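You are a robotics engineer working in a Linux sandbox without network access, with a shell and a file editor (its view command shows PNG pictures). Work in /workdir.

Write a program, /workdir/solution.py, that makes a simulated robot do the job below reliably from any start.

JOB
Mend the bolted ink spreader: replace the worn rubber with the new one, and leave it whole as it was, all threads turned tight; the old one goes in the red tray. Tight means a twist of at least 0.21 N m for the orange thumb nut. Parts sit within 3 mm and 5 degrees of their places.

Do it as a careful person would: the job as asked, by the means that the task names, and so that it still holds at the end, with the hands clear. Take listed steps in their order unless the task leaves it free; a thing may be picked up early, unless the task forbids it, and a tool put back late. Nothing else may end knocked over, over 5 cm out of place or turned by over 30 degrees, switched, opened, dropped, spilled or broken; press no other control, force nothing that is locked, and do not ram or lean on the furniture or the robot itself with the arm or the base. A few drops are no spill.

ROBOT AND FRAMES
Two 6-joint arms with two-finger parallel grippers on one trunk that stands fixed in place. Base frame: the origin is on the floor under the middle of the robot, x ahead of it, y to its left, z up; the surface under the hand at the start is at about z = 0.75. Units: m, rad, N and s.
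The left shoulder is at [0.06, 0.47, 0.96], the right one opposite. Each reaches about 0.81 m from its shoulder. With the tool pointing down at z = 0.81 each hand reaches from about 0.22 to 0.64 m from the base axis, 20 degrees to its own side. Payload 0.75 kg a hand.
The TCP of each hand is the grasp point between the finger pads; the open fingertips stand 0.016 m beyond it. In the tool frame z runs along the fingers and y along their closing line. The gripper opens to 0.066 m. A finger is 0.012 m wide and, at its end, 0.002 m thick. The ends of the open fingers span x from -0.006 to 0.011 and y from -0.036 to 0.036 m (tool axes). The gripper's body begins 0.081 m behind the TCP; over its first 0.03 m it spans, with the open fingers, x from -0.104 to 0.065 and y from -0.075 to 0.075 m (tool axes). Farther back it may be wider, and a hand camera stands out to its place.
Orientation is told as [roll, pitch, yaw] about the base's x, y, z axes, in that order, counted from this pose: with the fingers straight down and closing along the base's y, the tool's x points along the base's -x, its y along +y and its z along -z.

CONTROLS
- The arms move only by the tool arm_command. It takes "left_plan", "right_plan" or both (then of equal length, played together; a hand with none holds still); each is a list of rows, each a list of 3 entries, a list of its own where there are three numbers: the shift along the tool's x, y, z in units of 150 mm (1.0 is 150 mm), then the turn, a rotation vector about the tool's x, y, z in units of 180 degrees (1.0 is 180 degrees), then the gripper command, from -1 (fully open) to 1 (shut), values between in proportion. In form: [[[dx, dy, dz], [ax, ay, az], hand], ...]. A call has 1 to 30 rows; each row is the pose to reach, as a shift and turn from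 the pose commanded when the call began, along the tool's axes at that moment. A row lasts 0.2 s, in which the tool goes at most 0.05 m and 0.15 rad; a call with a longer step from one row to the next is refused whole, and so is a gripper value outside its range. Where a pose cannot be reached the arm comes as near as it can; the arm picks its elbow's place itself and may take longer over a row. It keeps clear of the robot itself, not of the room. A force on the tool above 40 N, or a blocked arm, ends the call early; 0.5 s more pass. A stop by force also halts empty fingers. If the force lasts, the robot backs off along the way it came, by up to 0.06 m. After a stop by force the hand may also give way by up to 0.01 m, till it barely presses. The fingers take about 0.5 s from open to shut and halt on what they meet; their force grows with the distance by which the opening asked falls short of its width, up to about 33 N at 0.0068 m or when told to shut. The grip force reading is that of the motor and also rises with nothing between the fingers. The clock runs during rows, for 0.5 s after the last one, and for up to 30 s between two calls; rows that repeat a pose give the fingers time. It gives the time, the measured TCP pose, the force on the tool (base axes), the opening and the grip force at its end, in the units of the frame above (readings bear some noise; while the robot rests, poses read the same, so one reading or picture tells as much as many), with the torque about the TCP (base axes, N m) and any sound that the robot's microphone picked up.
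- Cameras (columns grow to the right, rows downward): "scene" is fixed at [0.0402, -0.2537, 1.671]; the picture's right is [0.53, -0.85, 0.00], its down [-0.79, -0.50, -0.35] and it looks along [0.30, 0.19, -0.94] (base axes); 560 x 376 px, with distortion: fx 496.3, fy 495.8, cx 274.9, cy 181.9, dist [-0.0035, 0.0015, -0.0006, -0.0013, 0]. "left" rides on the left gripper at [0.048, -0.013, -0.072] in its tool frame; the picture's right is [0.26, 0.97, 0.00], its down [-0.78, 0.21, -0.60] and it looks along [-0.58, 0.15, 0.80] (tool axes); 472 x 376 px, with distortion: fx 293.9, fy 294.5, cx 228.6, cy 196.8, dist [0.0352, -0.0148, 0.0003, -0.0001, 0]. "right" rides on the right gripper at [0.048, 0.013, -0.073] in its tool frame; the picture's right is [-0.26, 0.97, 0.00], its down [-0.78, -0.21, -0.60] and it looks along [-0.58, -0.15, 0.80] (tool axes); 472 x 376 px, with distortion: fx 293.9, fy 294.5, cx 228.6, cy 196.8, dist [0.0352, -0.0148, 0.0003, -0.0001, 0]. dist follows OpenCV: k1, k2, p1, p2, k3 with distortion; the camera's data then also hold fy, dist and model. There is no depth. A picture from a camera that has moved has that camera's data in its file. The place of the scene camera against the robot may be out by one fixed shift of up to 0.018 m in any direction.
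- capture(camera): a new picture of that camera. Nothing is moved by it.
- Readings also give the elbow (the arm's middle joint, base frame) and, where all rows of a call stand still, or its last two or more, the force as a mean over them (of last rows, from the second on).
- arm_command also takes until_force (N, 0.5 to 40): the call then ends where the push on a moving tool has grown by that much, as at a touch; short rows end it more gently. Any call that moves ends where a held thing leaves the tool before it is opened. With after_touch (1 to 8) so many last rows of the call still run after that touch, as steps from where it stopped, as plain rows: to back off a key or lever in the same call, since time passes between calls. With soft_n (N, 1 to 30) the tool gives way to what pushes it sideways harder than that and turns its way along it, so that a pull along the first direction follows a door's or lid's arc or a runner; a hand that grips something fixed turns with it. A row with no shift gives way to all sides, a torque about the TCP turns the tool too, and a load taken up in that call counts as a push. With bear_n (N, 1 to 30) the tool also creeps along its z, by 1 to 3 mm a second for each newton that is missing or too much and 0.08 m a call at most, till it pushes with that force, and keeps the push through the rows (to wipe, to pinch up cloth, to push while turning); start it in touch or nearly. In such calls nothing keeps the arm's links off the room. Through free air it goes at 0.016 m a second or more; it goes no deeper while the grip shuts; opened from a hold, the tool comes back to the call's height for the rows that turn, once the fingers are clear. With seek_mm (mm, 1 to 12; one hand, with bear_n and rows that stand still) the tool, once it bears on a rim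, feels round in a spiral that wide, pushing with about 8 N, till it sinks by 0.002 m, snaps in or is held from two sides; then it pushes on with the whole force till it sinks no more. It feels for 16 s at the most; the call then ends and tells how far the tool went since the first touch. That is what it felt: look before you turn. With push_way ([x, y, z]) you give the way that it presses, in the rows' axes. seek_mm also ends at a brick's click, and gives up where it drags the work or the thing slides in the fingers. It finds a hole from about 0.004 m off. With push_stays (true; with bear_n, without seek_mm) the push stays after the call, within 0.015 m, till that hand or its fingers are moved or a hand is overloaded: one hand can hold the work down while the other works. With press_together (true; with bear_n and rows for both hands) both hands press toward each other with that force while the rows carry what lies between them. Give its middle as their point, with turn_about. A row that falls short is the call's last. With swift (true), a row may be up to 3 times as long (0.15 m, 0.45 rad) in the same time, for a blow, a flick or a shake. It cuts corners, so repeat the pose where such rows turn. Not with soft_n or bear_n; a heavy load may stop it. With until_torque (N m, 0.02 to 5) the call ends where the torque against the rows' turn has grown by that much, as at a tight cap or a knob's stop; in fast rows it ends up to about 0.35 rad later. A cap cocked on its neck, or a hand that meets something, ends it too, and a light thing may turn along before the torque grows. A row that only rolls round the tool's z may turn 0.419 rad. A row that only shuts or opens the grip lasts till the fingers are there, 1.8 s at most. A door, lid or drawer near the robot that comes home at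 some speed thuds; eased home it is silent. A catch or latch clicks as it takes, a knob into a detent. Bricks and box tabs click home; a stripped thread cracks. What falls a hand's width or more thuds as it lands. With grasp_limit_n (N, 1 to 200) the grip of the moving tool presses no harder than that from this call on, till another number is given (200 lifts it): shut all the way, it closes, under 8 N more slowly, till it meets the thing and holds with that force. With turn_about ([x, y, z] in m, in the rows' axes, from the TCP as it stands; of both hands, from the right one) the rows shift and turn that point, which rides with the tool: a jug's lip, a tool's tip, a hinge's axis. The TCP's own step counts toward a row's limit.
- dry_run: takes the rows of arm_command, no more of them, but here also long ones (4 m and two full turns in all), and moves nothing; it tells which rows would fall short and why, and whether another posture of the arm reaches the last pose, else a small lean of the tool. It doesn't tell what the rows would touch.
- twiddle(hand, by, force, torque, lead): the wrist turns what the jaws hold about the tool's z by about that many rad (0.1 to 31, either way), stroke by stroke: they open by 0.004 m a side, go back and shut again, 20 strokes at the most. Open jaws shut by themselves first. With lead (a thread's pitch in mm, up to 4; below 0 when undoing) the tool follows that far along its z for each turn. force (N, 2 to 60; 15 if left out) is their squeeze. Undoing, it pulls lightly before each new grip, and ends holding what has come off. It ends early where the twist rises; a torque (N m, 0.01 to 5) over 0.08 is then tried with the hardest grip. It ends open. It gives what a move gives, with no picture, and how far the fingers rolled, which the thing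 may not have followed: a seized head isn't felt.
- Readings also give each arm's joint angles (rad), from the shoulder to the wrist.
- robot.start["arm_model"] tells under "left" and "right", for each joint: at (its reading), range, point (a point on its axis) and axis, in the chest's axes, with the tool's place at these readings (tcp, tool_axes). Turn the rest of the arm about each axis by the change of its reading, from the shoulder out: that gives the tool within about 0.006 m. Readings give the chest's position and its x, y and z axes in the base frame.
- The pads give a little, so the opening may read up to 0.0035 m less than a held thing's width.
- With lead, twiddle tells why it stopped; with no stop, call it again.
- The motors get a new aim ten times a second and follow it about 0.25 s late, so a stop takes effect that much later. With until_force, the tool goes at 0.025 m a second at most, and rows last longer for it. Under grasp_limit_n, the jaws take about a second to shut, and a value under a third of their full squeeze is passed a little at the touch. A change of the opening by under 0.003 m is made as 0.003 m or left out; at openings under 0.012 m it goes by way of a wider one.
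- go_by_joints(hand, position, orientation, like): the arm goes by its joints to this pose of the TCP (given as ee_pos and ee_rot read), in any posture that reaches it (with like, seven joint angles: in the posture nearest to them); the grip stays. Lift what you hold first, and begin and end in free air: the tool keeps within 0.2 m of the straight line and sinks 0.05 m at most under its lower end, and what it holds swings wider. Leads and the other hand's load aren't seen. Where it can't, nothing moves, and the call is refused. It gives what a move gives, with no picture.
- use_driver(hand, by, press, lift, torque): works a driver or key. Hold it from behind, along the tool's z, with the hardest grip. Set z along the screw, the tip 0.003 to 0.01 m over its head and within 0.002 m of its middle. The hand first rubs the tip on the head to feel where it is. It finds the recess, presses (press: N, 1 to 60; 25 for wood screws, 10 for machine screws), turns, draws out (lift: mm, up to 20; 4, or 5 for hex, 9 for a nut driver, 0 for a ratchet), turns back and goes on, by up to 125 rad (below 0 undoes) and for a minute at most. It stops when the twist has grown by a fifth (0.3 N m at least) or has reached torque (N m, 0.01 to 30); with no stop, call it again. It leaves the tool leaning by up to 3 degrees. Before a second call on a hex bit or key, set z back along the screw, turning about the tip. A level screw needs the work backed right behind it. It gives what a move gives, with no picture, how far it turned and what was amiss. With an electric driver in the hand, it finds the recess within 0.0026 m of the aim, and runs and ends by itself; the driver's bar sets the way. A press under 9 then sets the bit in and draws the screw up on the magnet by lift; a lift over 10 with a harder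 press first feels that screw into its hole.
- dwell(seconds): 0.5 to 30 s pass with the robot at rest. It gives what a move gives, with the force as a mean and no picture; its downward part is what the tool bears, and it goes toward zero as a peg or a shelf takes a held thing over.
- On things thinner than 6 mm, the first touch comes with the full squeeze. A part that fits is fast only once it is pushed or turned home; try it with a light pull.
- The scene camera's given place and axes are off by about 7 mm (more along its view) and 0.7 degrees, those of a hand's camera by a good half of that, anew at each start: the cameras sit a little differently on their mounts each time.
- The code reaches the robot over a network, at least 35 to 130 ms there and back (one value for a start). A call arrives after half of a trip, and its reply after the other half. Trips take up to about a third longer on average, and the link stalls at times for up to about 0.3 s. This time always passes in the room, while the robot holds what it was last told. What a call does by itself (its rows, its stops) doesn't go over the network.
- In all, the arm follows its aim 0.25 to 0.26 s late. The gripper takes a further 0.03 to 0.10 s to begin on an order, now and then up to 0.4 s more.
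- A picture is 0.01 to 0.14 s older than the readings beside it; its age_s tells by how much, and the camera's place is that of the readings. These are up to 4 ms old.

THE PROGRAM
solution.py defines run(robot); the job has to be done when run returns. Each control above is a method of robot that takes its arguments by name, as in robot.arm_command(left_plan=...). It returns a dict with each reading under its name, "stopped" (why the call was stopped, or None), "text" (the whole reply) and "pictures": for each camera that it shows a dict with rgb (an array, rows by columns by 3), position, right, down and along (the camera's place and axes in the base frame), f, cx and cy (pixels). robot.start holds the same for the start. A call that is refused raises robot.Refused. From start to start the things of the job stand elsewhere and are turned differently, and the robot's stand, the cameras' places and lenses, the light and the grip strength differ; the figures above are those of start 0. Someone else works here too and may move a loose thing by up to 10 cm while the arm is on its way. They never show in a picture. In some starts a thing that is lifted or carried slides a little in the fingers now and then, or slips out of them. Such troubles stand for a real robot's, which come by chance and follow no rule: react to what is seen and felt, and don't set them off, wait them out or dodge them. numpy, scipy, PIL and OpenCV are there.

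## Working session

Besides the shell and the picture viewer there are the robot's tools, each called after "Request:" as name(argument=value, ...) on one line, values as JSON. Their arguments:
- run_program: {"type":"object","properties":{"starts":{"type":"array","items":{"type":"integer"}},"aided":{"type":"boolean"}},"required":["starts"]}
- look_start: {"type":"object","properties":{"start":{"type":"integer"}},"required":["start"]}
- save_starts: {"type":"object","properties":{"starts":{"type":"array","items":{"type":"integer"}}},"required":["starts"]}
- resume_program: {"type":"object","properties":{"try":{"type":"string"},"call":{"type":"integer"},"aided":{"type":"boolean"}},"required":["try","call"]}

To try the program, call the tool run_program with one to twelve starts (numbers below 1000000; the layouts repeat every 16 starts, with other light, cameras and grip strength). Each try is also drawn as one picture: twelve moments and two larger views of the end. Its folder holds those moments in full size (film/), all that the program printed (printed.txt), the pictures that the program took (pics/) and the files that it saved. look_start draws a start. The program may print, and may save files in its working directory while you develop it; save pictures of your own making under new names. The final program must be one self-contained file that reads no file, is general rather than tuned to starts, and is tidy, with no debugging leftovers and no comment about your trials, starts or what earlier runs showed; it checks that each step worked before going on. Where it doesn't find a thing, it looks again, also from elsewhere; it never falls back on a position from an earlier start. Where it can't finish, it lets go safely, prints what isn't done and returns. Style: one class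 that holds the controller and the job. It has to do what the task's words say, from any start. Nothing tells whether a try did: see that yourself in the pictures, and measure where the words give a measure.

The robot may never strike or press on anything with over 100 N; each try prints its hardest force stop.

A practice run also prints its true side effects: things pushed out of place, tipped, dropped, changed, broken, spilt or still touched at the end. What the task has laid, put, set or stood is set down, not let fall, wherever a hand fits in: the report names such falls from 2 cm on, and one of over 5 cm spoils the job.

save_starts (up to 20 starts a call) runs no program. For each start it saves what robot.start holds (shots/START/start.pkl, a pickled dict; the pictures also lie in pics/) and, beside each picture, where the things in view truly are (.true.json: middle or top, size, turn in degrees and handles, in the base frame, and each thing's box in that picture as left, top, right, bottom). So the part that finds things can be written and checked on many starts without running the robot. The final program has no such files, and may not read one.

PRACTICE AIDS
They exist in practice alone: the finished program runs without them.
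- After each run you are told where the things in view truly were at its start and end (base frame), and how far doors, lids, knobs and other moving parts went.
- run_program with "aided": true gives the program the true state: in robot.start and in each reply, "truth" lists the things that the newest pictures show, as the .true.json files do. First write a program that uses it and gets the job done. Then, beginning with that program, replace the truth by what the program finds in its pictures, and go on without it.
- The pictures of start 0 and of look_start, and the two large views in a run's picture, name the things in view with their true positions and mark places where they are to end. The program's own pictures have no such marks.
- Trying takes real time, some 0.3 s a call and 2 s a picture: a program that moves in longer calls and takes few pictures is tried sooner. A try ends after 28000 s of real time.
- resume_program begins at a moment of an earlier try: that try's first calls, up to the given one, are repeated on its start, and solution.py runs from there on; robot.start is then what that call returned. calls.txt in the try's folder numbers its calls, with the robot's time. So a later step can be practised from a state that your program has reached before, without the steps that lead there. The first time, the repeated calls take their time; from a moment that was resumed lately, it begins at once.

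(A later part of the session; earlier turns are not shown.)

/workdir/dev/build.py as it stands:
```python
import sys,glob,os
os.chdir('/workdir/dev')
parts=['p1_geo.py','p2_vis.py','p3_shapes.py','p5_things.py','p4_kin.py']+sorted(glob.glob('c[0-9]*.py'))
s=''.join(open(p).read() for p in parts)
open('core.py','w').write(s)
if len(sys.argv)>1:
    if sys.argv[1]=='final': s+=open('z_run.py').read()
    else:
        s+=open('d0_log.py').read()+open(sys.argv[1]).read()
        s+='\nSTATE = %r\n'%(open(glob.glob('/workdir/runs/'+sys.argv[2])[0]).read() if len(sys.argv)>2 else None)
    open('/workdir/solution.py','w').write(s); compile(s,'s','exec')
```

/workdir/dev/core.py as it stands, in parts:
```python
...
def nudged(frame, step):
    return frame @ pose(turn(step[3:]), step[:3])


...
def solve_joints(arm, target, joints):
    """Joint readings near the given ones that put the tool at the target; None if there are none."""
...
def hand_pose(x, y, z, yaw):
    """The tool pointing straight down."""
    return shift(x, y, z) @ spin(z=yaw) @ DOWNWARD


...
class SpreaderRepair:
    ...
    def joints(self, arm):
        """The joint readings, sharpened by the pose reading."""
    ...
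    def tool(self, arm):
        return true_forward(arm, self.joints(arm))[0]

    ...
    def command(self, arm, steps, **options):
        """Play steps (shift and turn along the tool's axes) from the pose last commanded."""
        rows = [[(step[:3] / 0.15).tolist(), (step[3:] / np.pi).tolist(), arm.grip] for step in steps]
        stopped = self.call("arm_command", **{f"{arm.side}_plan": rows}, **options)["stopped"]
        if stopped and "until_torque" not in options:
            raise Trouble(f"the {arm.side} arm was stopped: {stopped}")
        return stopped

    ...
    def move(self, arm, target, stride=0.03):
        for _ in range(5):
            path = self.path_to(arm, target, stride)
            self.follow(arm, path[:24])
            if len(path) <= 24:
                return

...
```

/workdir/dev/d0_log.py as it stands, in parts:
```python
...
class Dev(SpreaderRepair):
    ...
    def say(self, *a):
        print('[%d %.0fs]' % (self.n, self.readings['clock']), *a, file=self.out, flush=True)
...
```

View /workdir/v/a.png

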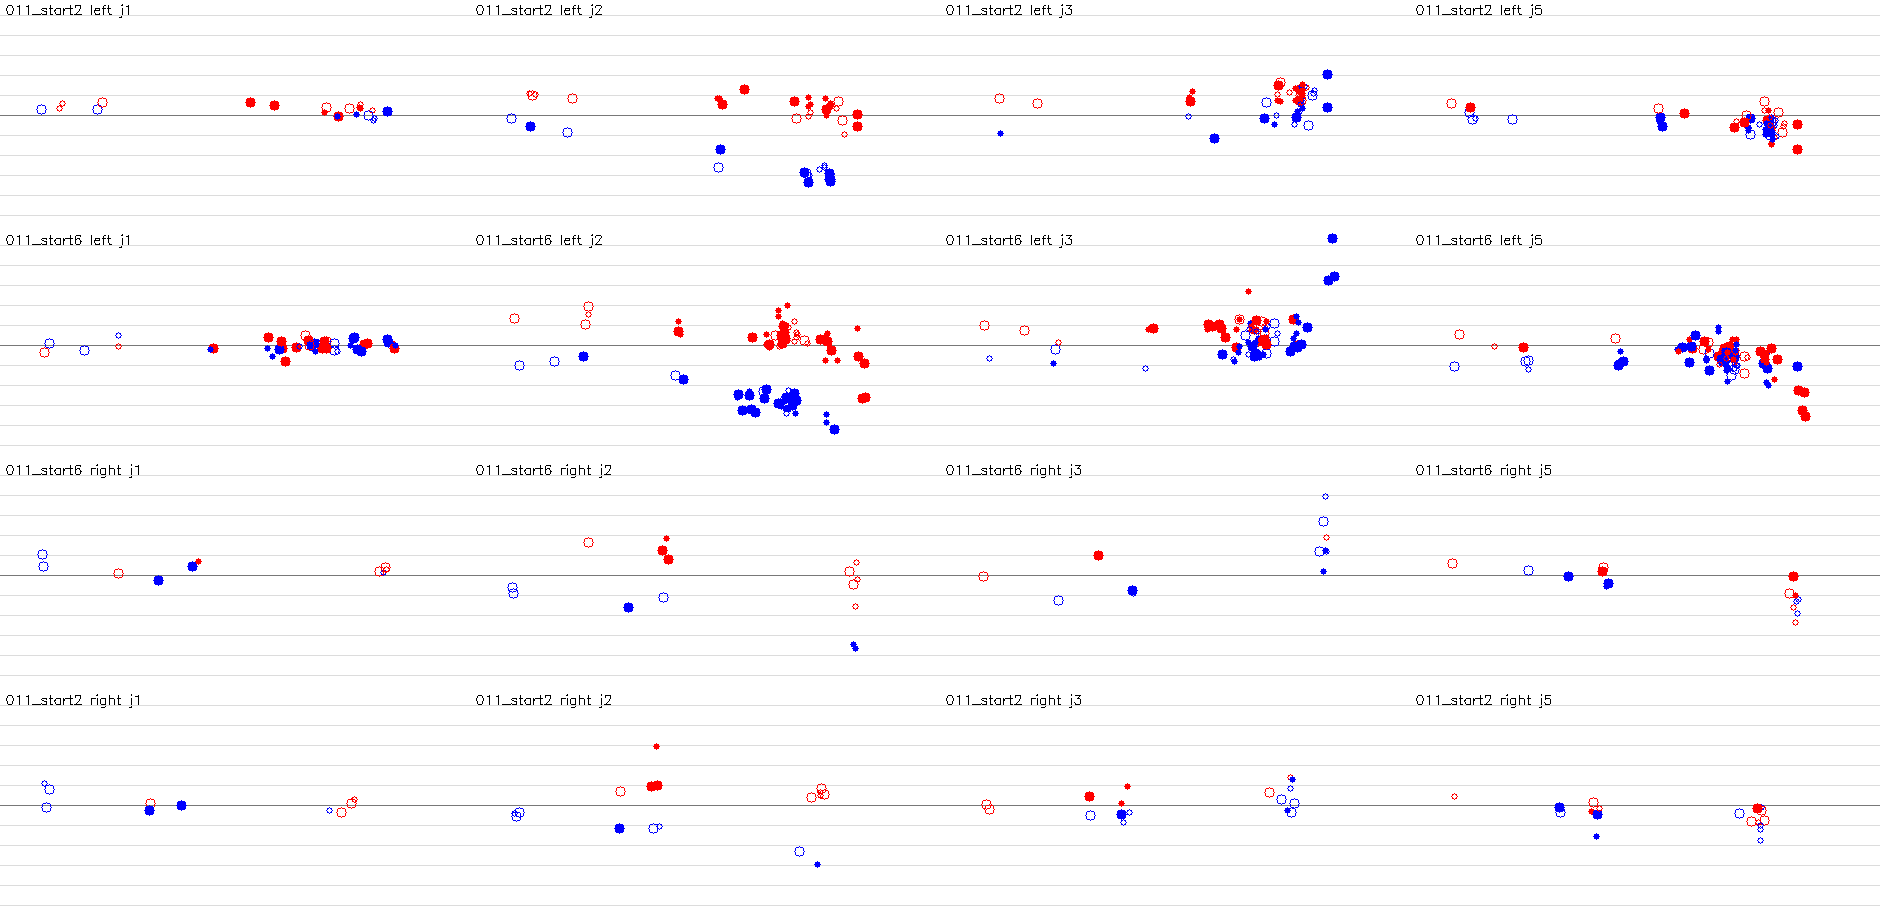

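```bash
cd /workdir/dev; cat > e11.py <<'E'
def experiment(x):
    arm = x.arms['right']; arm.base = np.eye(4)
    left = x.arms['left']; left.base = np.eye(4)
    x.move(left, hand_pose(.3, .44, 1.0, 0))
    def ramp(step, rows, tag):
        q0 = x.joints(arm); T = x.tool(arm)
        want = solve_joints(arm, nudged(T, step), q0) - q0
        x.command(arm, [step * (i + 1) / rows for i in range(rows)])
        x.say('RAMP', tag, rows, 'want', (want * 1000).round(0), 'lag', ((want - (x.joints(arm) - q0)) * 1000).round(1))
    for px, py in ((.30, -.12), (.33, .03)):
        x.move(arm, hand_pose(px, py, .90, np.pi / 2))
        for name, step in (('z', np.array([0, 0, .04, 0, 0, 0])), ('r', np.array([.016, .010, 0, 0.03, 0.0, 0.04])), ('t', np.array([.01, -.016, 0, 0.0, 0.04, 0]))):
            ramp(-step, 8, name + '-')
            for rows in (16, 6, 2):
                ramp(step, rows, name + '+'); ramp(-step, rows, name + '-')
            ramp(step, 8, name + '+')
E
python3 build.py e11.py
```

```text
(no output)
```

Request:
run_program(starts=[2,6,11,13])

```text
start 2: the program ran to its end; ended at 79 s after 35 calls; force stops 0; side effects: none; picture: runs/012_start2/film.png
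truly, at the start (base frame, m): new rubber middle [0.263, 0.303, 0.77], turned 101.0 degrees; clamp bar middle [0.355, -0.01, 0.789], turned -90.0 degrees; orange thumb nut middle [0.355, -0.01, 0.802], turned -90.0 degrees; worn rubber middle [0.344, -0.01, 0.779], turned -90.0 degrees; red tray top [0.352, -0.236, 0.754], turned -86.0 degrees; spares board middle [0.346, 0.233, 0.758], turned -91.0 degrees; red tray middle [0.352, -0.236, 0.764], turned -86.0 degrees; spreader handle middle [0.386, -0.01, 0.783], turned -90.0 degrees; spreader jig middle [0.375, -0.01, 0.762], turned -90.0 degrees; spreader leaflet middle [0.566, -0.042, 0.883], turned -91.0 degrees; foam offcut middle [0.585, 0.244, 0.752], its own corners [[0.508, 0.325, 0.752], [0.495, 0.182, 0.752], [0.659, 0.187, 0.752], [0.676, 0.284, 0.752]], 100% lying open; flowered cloth middle [0.593, 0.312, 0.753], its own corners [[0.485, 0.425, 0.753], [0.475, 0.222, 0.751], [0.689, 0.28, 0.756], [0.665, 0.372, 0.752]], 100% lying open; cloth scrap middle [0.476, 0.408, 0.751], its own corners [[0.449, 0.454, 0.751], [0.454, 0.391, 0.751], [0.493, 0.364, 0.751], [0.513, 0.424, 0.751]], 100% lying open; rubber band middle [0.409, -0.431, 0.751], turned -90.0 degrees; cord offcut middle [0.461, -0.432, 0.752]; jar lid middle [0.514, -0.476, 0.813], turned -90.0 degrees
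truly, at the end (base frame, m): new rubber middle [0.263, 0.303, 0.77], turned 101.0 degrees; clamp bar middle [0.355, -0.01, 0.789], turned -90.0 degrees; orange thumb nut middle [0.355, -0.01, 0.802], turned -90.0 degrees; worn rubber middle [0.344, -0.01, 0.779], turned -90.0 degrees; red tray top [0.352, -0.236, 0.754], turned -86.0 degrees; spreader handle middle [0.386, -0.01, 0.783], turned -90.0 degrees; spreader jig middle [0.375, -0.01, 0.762], turned -90.0 degrees; spreader leaflet middle [0.566, -0.042, 0.883], turned -91.0 degrees; spares board middle [0.346, 0.233, 0.758], turned -91.0 degrees; red tray middle [0.352, -0.236, 0.764], turned -86.0 degrees; cloth scrap middle [0.476, 0.408, 0.751], its own corners [[0.449, 0.454, 0.751], [0.454, 0.391, 0.751], [0.493, 0.364, 0.751], [0.513, 0.424, 0.751]], 100% lying open; foam offcut middle [0.585, 0.244, 0.752], its own corners [[0.508, 0.325, 0.752], [0.495, 0.182, 0.752], [0.659, 0.187, 0.752], [0.676, 0.284, 0.752]], 100% lying open; flowered cloth middle [0.593, 0.312, 0.753], its own corners [[0.485, 0.425, 0.753], [0.475, 0.222, 0.751], [0.689, 0.28, 0.756], [0.665, 0.372, 0.752]], 100% lying open; plastic sleeve middle [0.748, -0.024, 0.84], its own corners [[0.723, 0.1, 0.84], [0.729, -0.149, 0.84], [0.773, -0.148, 0.84], [0.767, 0.102, 0.84]], 100% lying open; sleeve block middle [0.749, -0.024, 0.832], turned -88.0 degrees
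n.py", line 1161, in run
    try: experiment(x)
         ~~~~~~~~~~^^^
  File "solution.py", line 1176, in experiment
    ramp(-step, 8, name + '-')
    ~~~~^^^^^^^^^^^^^^^^^^^^^^
  File "solution.py", line 1170, in ramp
    want = solve_joints(arm, nudged(T, step), q0) - q0
           ~~~~~~~~~~~~~~~~~~~~~~~~~~~~~~~~~~~~~~~^~~~
TypeError: unsupported operand type(s) for -: 'NoneType' and 'float'

calls 35 clock 79.1 real 153

start 6: the program ran to its end; ended at 81 s after 35 calls; force stops 0; side effects: none; picture: runs/012_start6/film.png
truly, at the start (base frame, m): new rubber middle [0.343, 0.328, 0.771], turned -124.0 degrees; clamp bar middle [0.355, 0.04, 0.789], turned -90.0 degrees; orange thumb nut middle [0.355, 0.04, 0.802], turned -90.0 degrees; worn rubber middle [0.344, 0.04, 0.779], turned -90.0 degrees; red tray top [0.33, -0.185, 0.754], turned -81.0 degrees; red tray middle [0.33, -0.185, 0.764], turned -81.0 degrees; spreader handle middle [0.386, 0.04, 0.783], turned -90.0 degrees; spreader jig middle [0.375, 0.04, 0.762], turned -90.0 degrees; spreader leaflet middle [0.585, 0.01, 0.883], turned -90.0 degrees; spares board middle [0.352, 0.289, 0.758], turned -88.0 degrees; rubber band middle [0.409, -0.381, 0.751], turned -90.0 degrees; cord offcut middle [0.461, -0.382, 0.752]; foam offcut middle [0.585, 0.294, 0.752], its own corners [[0.508, 0.375, 0.752], [0.495, 0.232, 0.752], [0.659, 0.237, 0.752], [0.676, 0.334, 0.752]], 100% lying open; jar lid middle [0.514, -0.426, 0.813], turned -90.0 degrees; flowered cloth middle [0.593, 0.362, 0.753], its own corners [[0.485, 0.475, 0.753], [0.475, 0.272, 0.751], [0.689, 0.33, 0.756], [0.665, 0.422, 0.752]], 100% lying open; cloth scrap middle [0.476, 0.458, 0.751], its own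 corners [[0.449, 0.504, 0.751], [0.454, 0.441, 0.751], [0.493, 0.414, 0.751], [0.513, 0.474, 0.751]], 100% lying open
truly, at the end (base frame, m): new rubber middle [0.343, 0.328, 0.771], turned -124.0 degrees; clamp bar middle [0.355, 0.04, 0.789], turned -90.0 degrees; orange thumb nut middle [0.355, 0.04, 0.802], turned -90.0 degrees; worn rubber middle [0.344, 0.04, 0.779], turned -90.0 degrees; red tray top [0.33, -0.185, 0.754], turned -81.0 degrees; spreader handle middle [0.386, 0.04, 0.783], turned -90.0 degrees; spreader jig middle [0.375, 0.04, 0.762], turned -90.0 degrees; spreader leaflet middle [0.585, 0.01, 0.883], turned -90.0 degrees; red tray middle [0.33, -0.185, 0.764], turned -81.0 degrees; spares board middle [0.352, 0.289, 0.758], turned -88.0 degrees; cloth scrap middle [0.476, 0.458, 0.751], its own corners [[0.449, 0.504, 0.751], [0.454, 0.441, 0.751], [0.493, 0.414, 0.751], [0.513, 0.474, 0.751]], 100% lying open; flowered cloth middle [0.593, 0.362, 0.753], its own corners [[0.485, 0.475, 0.753], [0.475, 0.272, 0.751], [0.689, 0.33, 0.756], [0.665, 0.422, 0.752]], 100% lying open; foam offcut middle [0.585, 0.294, 0.752], its own corners [[0.508, 0.375, 0.752], [0.495, 0.232, 0.752], [0.659, 0.237, 0.752], [0.676, 0.334, 0.752]], 100% lying open; rubber band middle [0.409, -0.381, 0.751], turned -90.0 degrees
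n.py", line 1161, in run
    try: experiment(x)
         ~~~~~~~~~~^^^
  File "solution.py", line 1176, in experiment
    ramp(-step, 8, name + '-')
    ~~~~^^^^^^^^^^^^^^^^^^^^^^
  File "solution.py", line 1170, in ramp
    want = solve_joints(arm, nudged(T, step), q0) - q0
           ~~~~~~~~~~~~~~~~~~~~~~~~~~~~~~~~~~~~~~~^~~~
TypeError: unsupported operand type(s) for -: 'NoneType' and 'float'

calls 35 clock 80.7 real 155

start 11: the program ran to its end; ended at 82 s after 35 calls; force stops 0; side effects: none; picture: runs/012_start11/film.png
truly, at the start (base frame, m): new rubber middle [0.5, 0.145, 0.77], turned 110.0 degrees; clamp bar middle [0.455, -0.06, 0.789], turned -90.0 degrees; orange thumb nut middle [0.455, -0.06, 0.802], turned -90.0 degrees; worn rubber middle [0.444, -0.06, 0.779], turned -90.0 degrees; red tray top [0.461, -0.309, 0.754], turned -92.0 degrees; spreader handle middle [0.486, -0.06, 0.783], turned -90.0 degrees; spreader jig middle [0.475, -0.06, 0.762], turned -90.0 degrees; spares board middle [0.44, 0.198, 0.758], turned -99.0 degrees; red tray middle [0.461, -0.309, 0.764], turned -92.0 degrees; spreader leaflet middle [0.685, -0.09, 0.883], turned -90.0 degrees
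truly, at the end (base frame, m): new rubber middle [0.5, 0.145, 0.77], turned 110.0 degrees; clamp bar middle [0.455, -0.06, 0.789], turned -90.0 degrees; orange thumb nut middle [0.455, -0.06, 0.802], turned -90.0 degrees; worn rubber middle [0.444, -0.06, 0.779], turned -90.0 degrees; red tray top [0.461, -0.309, 0.754], turned -92.0 degrees; spreader jig middle [0.475, -0.06, 0.762], turned -90.0 degrees; spreader handle middle [0.486, -0.06, 0.783], turned -90.0 degrees; spares board middle [0.44, 0.198, 0.758], turned -99.0 degrees; spreader leaflet middle [0.685, -0.09, 0.883], turned -90.0 degrees; cloth scrap middle [0.576, 0.358, 0.751], its own corners [[0.549, 0.404, 0.751], [0.554, 0.341, 0.751], [0.593, 0.314, 0.751], [0.613, 0.374, 0.751]], 100% lying open; red tray middle [0.461, -0.309, 0.764], turned -92.0 degrees; foam offcut middle [0.685, 0.194, 0.752], its own corners [[0.608, 0.275, 0.752], [0.595, 0.132, 0.752], [0.759, 0.137, 0.752], [0.776, 0.234, 0.752]], 100% lying open; flowered cloth middle [0.693, 0.261, 0.753], its own corners [[0.585, 0.375, 0.753], [0.575, 0.172, 0.751], [0.789, 0.23, 0.756], [0.765, 0.322, 0.752]], 100% lying open
n.py", line 1161, in run
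    try: experiment(x)
         ~~~~~~~~~~^^^
  File "solution.py", line 1176, in experiment
    ramp(-step, 8, name + '-')
    ~~~~^^^^^^^^^^^^^^^^^^^^^^
  File "solution.py", line 1170, in ramp
    want = solve_joints(arm, nudged(T, step), q0) - q0
           ~~~~~~~~~~~~~~~~~~~~~~~~~~~~~~~~~~~~~~~^~~~
TypeError: unsupported operand type(s) for -: 'NoneType' and 'float'

calls 35 clock 82.3 real 146

start 13: the program ran to its end; ended at 79 s after 35 calls; force stops 0; side effects: none; picture: runs/012_start13/film.png
truly, at the start (base frame, m): new rubber middle [0.388, 0.134, 0.763], turned -21.0 degrees; clamp bar middle [0.405, -0.16, 0.789], turned -90.0 degrees; orange thumb nut middle [0.405, -0.16, 0.802], turned -90.0 degrees; worn rubber middle [0.394, -0.16, 0.779], turned -90.0 degrees; red tray top [0.372, -0.39, 0.754], turned -87.0 degrees; spares board middle [0.39, 0.103, 0.758], turned -94.0 degrees; red tray middle [0.372, -0.39, 0.764], turned -87.0 degrees; spreader handle middle [0.436, -0.16, 0.783], turned -90.0 degrees; spreader jig middle [0.425, -0.16, 0.762], turned -90.0 degrees; spreader leaflet middle [0.618, -0.211, 0.883], turned -90.0 degrees; rubber band middle [0.459, -0.581, 0.751], turned -90.0 degrees; cord offcut middle [0.511, -0.582, 0.752]; jar lid middle [0.564, -0.626, 0.813], turned -90.0 degrees; foam offcut middle [0.635, 0.094, 0.752], its own corners [[0.558, 0.175, 0.752], [0.545, 0.032, 0.752], [0.709, 0.037, 0.752], [0.726, 0.134, 0.752]], 100% lying open; pigment jar middle [0.564, -0.626, 0.784], turned -90.0 degrees; cloth scrap middle [0.526, 0.258, 0.751], its own corners [[0.499, 0.304, 0.751], [0.504, 0.241, 0.751], [0.543, 0.214, 0.751], [0.563, 0.274, 0.751]], 100% lying open
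truly, at the end (base frame, m): new rubber middle [0.388, 0.134, 0.763], turned -21.0 degrees; clamp bar middle [0.405, -0.16, 0.789], turned -90.0 degrees; orange thumb nut middle [0.405, -0.16, 0.802], turned -90.0 degrees; worn rubber middle [0.394, -0.16, 0.779], turned -90.0 degrees; red tray top [0.372, -0.39, 0.754], turned -87.0 degrees; spares board middle [0.39, 0.103, 0.758], turned -94.0 degrees; spreader handle middle [0.436, -0.16, 0.783], turned -90.0 degrees; spreader jig middle [0.425, -0.16, 0.762], turned -90.0 degrees; cloth scrap middle [0.526, 0.258, 0.751], its own corners [[0.499, 0.304, 0.751], [0.504, 0.241, 0.751], [0.543, 0.214, 0.751], [0.563, 0.274, 0.751]], 100% lying open; foam offcut middle [0.635, 0.094, 0.752], its own corners [[0.558, 0.175, 0.752], [0.545, 0.032, 0.752], [0.709, 0.037, 0.752], [0.726, 0.134, 0.752]], 100% lying open; flowered cloth middle [0.643, 0.162, 0.753], its own corners [[0.535, 0.275, 0.753], [0.525, 0.072, 0.751], [0.739, 0.13, 0.756], [0.715, 0.222, 0.752]], 100% lying open; spreader leaflet middle [0.618, -0.211, 0.883], turned -90.0 degrees; red tray middle [0.372, -0.39, 0.764], turned -87.0 degrees
n.py", line 1161, in run
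    try: experiment(x)
         ~~~~~~~~~~^^^
  File "solution.py", line 1176, in experiment
    ramp(-step, 8, name + '-')
    ~~~~^^^^^^^^^^^^^^^^^^^^^^
  File "solution.py", line 1170, in ramp
    want = solve_joints(arm, nudged(T, step), q0) - q0
           ~~~~~~~~~~~~~~~~~~~~~~~~~~~~~~~~~~~~~~~^~~~
TypeError: unsupported operand type(s) for -: 'NoneType' and 'float'

calls 35 clock 79.3 real 147
```

```bash
cd /workdir; for s in 2 6 11 13; do grep RAMP runs/012_start$s/dev.txt | sed 's/.*lag//' > /tmp/l$s; done; grep RAMP runs/012_start2/dev.txt | sed 's/.*RAMP//; s/lag.*//' | paste - /tmp/l2 /tmp/l6 /tmp/l11 | tr -s ' '
```

```text
 z- 8 want [ 0. -49. -69. 0. 118. -0.] 	 [ 0.2 -12.7 -10.6 0.1 2.2 -0.1]	 [ 0.4 -6. -16.2 0.1 5.9 -0.9]	 [ -0. -10.8 -9.8 -0.3 6.4 -0.1]
 z+ 16 want [ -0. 49. 69. -0. -118. 0.] 	 [-0.4 23. 16.7 -0.9 -6.9 0.1]	 [-0.4 28.3 11.1 -0.4 -8.3 -0.5]	 [ 0.1 27.9 9.6 0.1 -6.7 0.2]
 z- 16 want [ 0. -48. -70. 0. 118. -0.] 	 [ -0.3 -25.3 -13.6 0.3 6.8 -0.3]	 [ 0.3 -28.7 -11.8 -0.3 8.4 0.1]	 [ 0.1 -28.1 -7.6 -0.6 5.5 0. ]
 z+ 6 want [ -0. 49. 69. -0. -118. 0.] 	 [ 0. 27.1 11.4 -0.4 -6.4 0.2]	 [-0.3 28.7 12.3 -0.2 -7.8 0. ]	 [-0.3 29.1 9.2 0.5 -8.4 -0.1]
 z- 6 want [ 0. -48. -70. 0. 118. -0.] 	 [ 0.3 -25.4 -17.6 -0.4 10. -0.4]	 [ 0.1 -24.2 -19.7 0.1 10.1 -0.1]	 [ 0.1 -26.3 -9.4 -1. 5.9 0.1]
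 z+ 2 want [ -0. 49. 69. -0. -118. 0.] 	 [ -0.4 29.4 15.4 0.5 -11.9 0.3]	 [ 0. 28.1 18.7 -0.1 -12.7 0.1]	 [ 0.3 26.9 11. 0.7 -8. 0.1]
 z- 2 want [ 0. -48. -70. 0. 118. -0.] 	 [ 0.1 -30. -13.3 0.3 11.7 -0.1]	 [ 0.1 -28.8 -13.2 0.4 10.5 -0.1]	 [ -0.3 -24.4 -18.9 -0.2 15.2 -0.2]
 z+ 8 want [ -0. 49. 69. -0. -118. 0.] 	 [ -0.7 30.3 14.8 -0.3 -13.4 -1.2]	 [-0.1 25.8 15. -0.4 -9.8 0.1]	 [ 0.2 24. 17.1 0.1 -13.1 0.2]
 r- 8 want [ -9. 68. -107. 26. 57. -59.] 	 [ -5.3 -1.5 -18.7 2.2 11.3 -4.9]	 [ -1.1 -0.8 -15.7 -1.1 4.6 2.6]	 [ -3.9 -0.7 -11.3 2.8 4.6 -0.8]
 r+ 16 want [ 8. -68. 106. -26. -56. 58.] 	 [ 5.6 -31.8 28. -0.4 -20.3 1.8]	 [ 5.2 -27.4 18.5 -0.2 -8. -1.7]	 [ 4.7 -27.6 13.5 -3.2 -5.6 3.1]
 r- 16 want [ -9. 68. -108. 26. 57. -59.] 	 [ -7.7 29.1 -22.4 5.2 13.7 -10.9]	 [ -5.7 29.2 -20.7 -0.2 10.7 5. ]	 [ -6.2 27.5 -13.8 6.6 5.2 -10.9]
 r+ 6 want [ 8. -68. 106. -26. -55. 58.] 	 [ 7.5 -26.9 16.4 -7.4 -7.7 10.3]	 [ 5.8 -26.4 17.5 -1.3 -11.3 3.2]	 [ 8.5 -26.8 12. -11.5 -2.8 17.5]
 r- 6 want [ -9. 68. -108. 26. 57. -59.] 	 [ -5.9 32.2 -22.1 6.2 10.9 -7.8]	 [-7. 20.4 -8.8 1.4 5.4 -9.2]	 [ -6.7 30. -19. 10.2 6.8 -13.1]
 r+ 2 want [ 8. -68. 106. -26. -55. 58.] 	 [ 8. -29.2 20. -9.8 -7.5 18.5]	 [ 7.6 -27.6 18.3 -5.6 -5.5 13. ]	 [ 4.4 -24. 11.2 -4.5 0.2 1.9]
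 r- 2 want [ -9. 68. -108. 26. 58. -58.] 	 [ -5.6 29.4 -24.5 5.2 14. -13.6]	 [ -6.8 28.9 -22.5 6.7 8.9 -10.4]	 [-5.4 25.4 -9.8 5.2 -2.4 -1.1]
 r+ 8 want [ 8. -68. 106. -26. -56. 58.] 	 [ 4.4 -25.5 13.4 0.4 -5.1 9. ]	 [ 7. -26. 16.7 -7.4 -9.6 13.6]	 [ 9.3 -25.7 8.7 -10.7 1.4 11.5]
 t- 8 want [ 34. -21. 34. 25. -46. 23.] 	 [ 2.7 -2.4 8.8 0.9 -9.6 -1.3]	 [ -2.3 4.3 -5.8 15.5 7.4 -12.6]	 [ 0.5 -2.1 6.3 5. -5.6 -5.4]
 t+ 16 want [-34. 22. -33. -25. 45. -23.] 	 [ -6.7 23.8 -16.8 -5.6 10.3 -1.3]	 [ -3.7 23.5 -16.5 -10.6 7.6 2.9]	 [ -8.9 23.2 -14.5 -1.8 12.8 -3.7]
 t- 16 want [ 34. -21. 33. 24. -46. 24.] 	 [ 5.5 -21.9 18.7 4.3 -13.3 2.1]	 [ 4.4 -21.3 16.6 4.5 -12. 0.4]	 [ 7.1 -19.4 11.3 1.8 -11.9 4.9]
 t+ 6 want [-34. 22. -33. -25. 45. -23.] 	 [ -6.6 22.8 -20.7 -1.9 14. -0.1]	 [ -3.9 21.7 -13.3 -8.2 8.1 1.7]	 [ -8.8 20.9 -12.5 2.1 5.3 -3.4]
 t- 6 want [ 34. -21. 33. 24. -46. 24.] 	 [ 8.3 -21.3 17.7 3.5 -10.6 2.6]	 [ 7.1 -21.6 12.7 12. -10.9 -2.5]	 [ 9. -21.4 17.6 1.8 -9.3 0.3]
 t+ 2 want [-34. 22. -34. -25. 45. -23.] 	 [ -7.1 21.1 -14.2 -5.5 7.3 -6.5]	 [ -5.2 22.5 -23.3 -8.4 18.8 -2.9]	 [ -3.6 21.5 -21.7 -7. 19.3 -2.5]
 t- 2 want [ 34. -21. 33. 24. -46. 24.] 	 [ 6.9 -21.6 17.6 1.7 -10.1 6.4]	 [ -0.1 -20.9 29.8 7.7 -19.7 -4.2]	 [ 1.5 -20.2 23.7 5.8 -19.4 0.6]
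 t+ 8 want [-34. 22. -33. -25. 45. -23.] 	 [ -2.2 22.9 -23.8 -6.1 13.5 1.5]	 [ -5.4 21.7 -27.8 -7.1 17.7 1.6]	 [ -2.9 21.4 -21.5 -7.9 14.6 2.1]
 z- 8 want [ 0. 29. -189. -0. 160. -0.] 	 [ 0.1 3.3 0.1 0.6 1.3 -0.6]	 [ -0. 16. -11.6 0.4 5.9 -0.1]	 [ 0.3 -2.6 -3.5 -0.1 2.4 0.3]
 z+ 16 want [ -0. -28. 188. 0. -160. 0.] 	 [ -0.2 -26.9 6.2 0.2 -2.9 0.5]	 [ -0. -26.9 16.7 -0.1 -8.4 0.1]	 [-0.3 3.8 11.3 0.5 -8.6 -0.3]
 z- 16 want [ 0. 30. -192. -0. 162. -0.] 	 [ 0.3 31.6 -15.5 0.3 6.5 0. ]	 [ 0. 30.5 -23.9 0.1 11.8 -0.1]	 [ 0.1 -0.9 -10.7 -0.2 7.8 -0.3]
 z+ 6 want [ -0. -28. 187. 0. -159. 0.] 	 [ -0.1 -32.4 16.8 0.6 -5.7 0.1]	 [ 0. -20.9 -2.2 -0.2 -0.8 0.1]	 [-0.2 3.8 5.4 -0.1 -4.4 0.3]
 z- 6 want [ 0. 32. -195. -0. 163. -1.] 	 [ 0.3 37.2 -28.9 -0.6 12.9 -0.1]	 [ 0.5 31.7 -19.4 -0.2 9.4 1.2]	 [ -0. 0.3 -16.2 0.3 10.2 0.1]
 z+ 2 want [ -0. -27. 185. 0. -158. 0.] 	 [ -0.3 -30.2 11.9 -0.2 -8.2 0.5]	 [ 0.3 -28.2 7.8 0.7 -2.9 0.2]	 [ 0.2 3.4 14.2 -0.5 -9.4 -0. ]
 z- 2 want [ 0. 31. -194. -0. 163. -0.] 	 [ -0. 32.6 -17.3 0.5 13.2 -0.6]	 [ 0.1 29.6 -55.2 -0.8 30.7 -0.1]	 [ 0.4 3.1 -16.4 0.1 17.7 0.8]
 z+ 8 want [ -0. -27. 185. 0. -158. 0.] 	 [ -0.2 -29.6 12.8 -0.1 -9.8 1.6]	 [ -0.1 -17.6 37.7 0.2 -21.2 0.1]	 [ 0.2 2.8 -0.1 0.3 -10.7 -0.1]
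```

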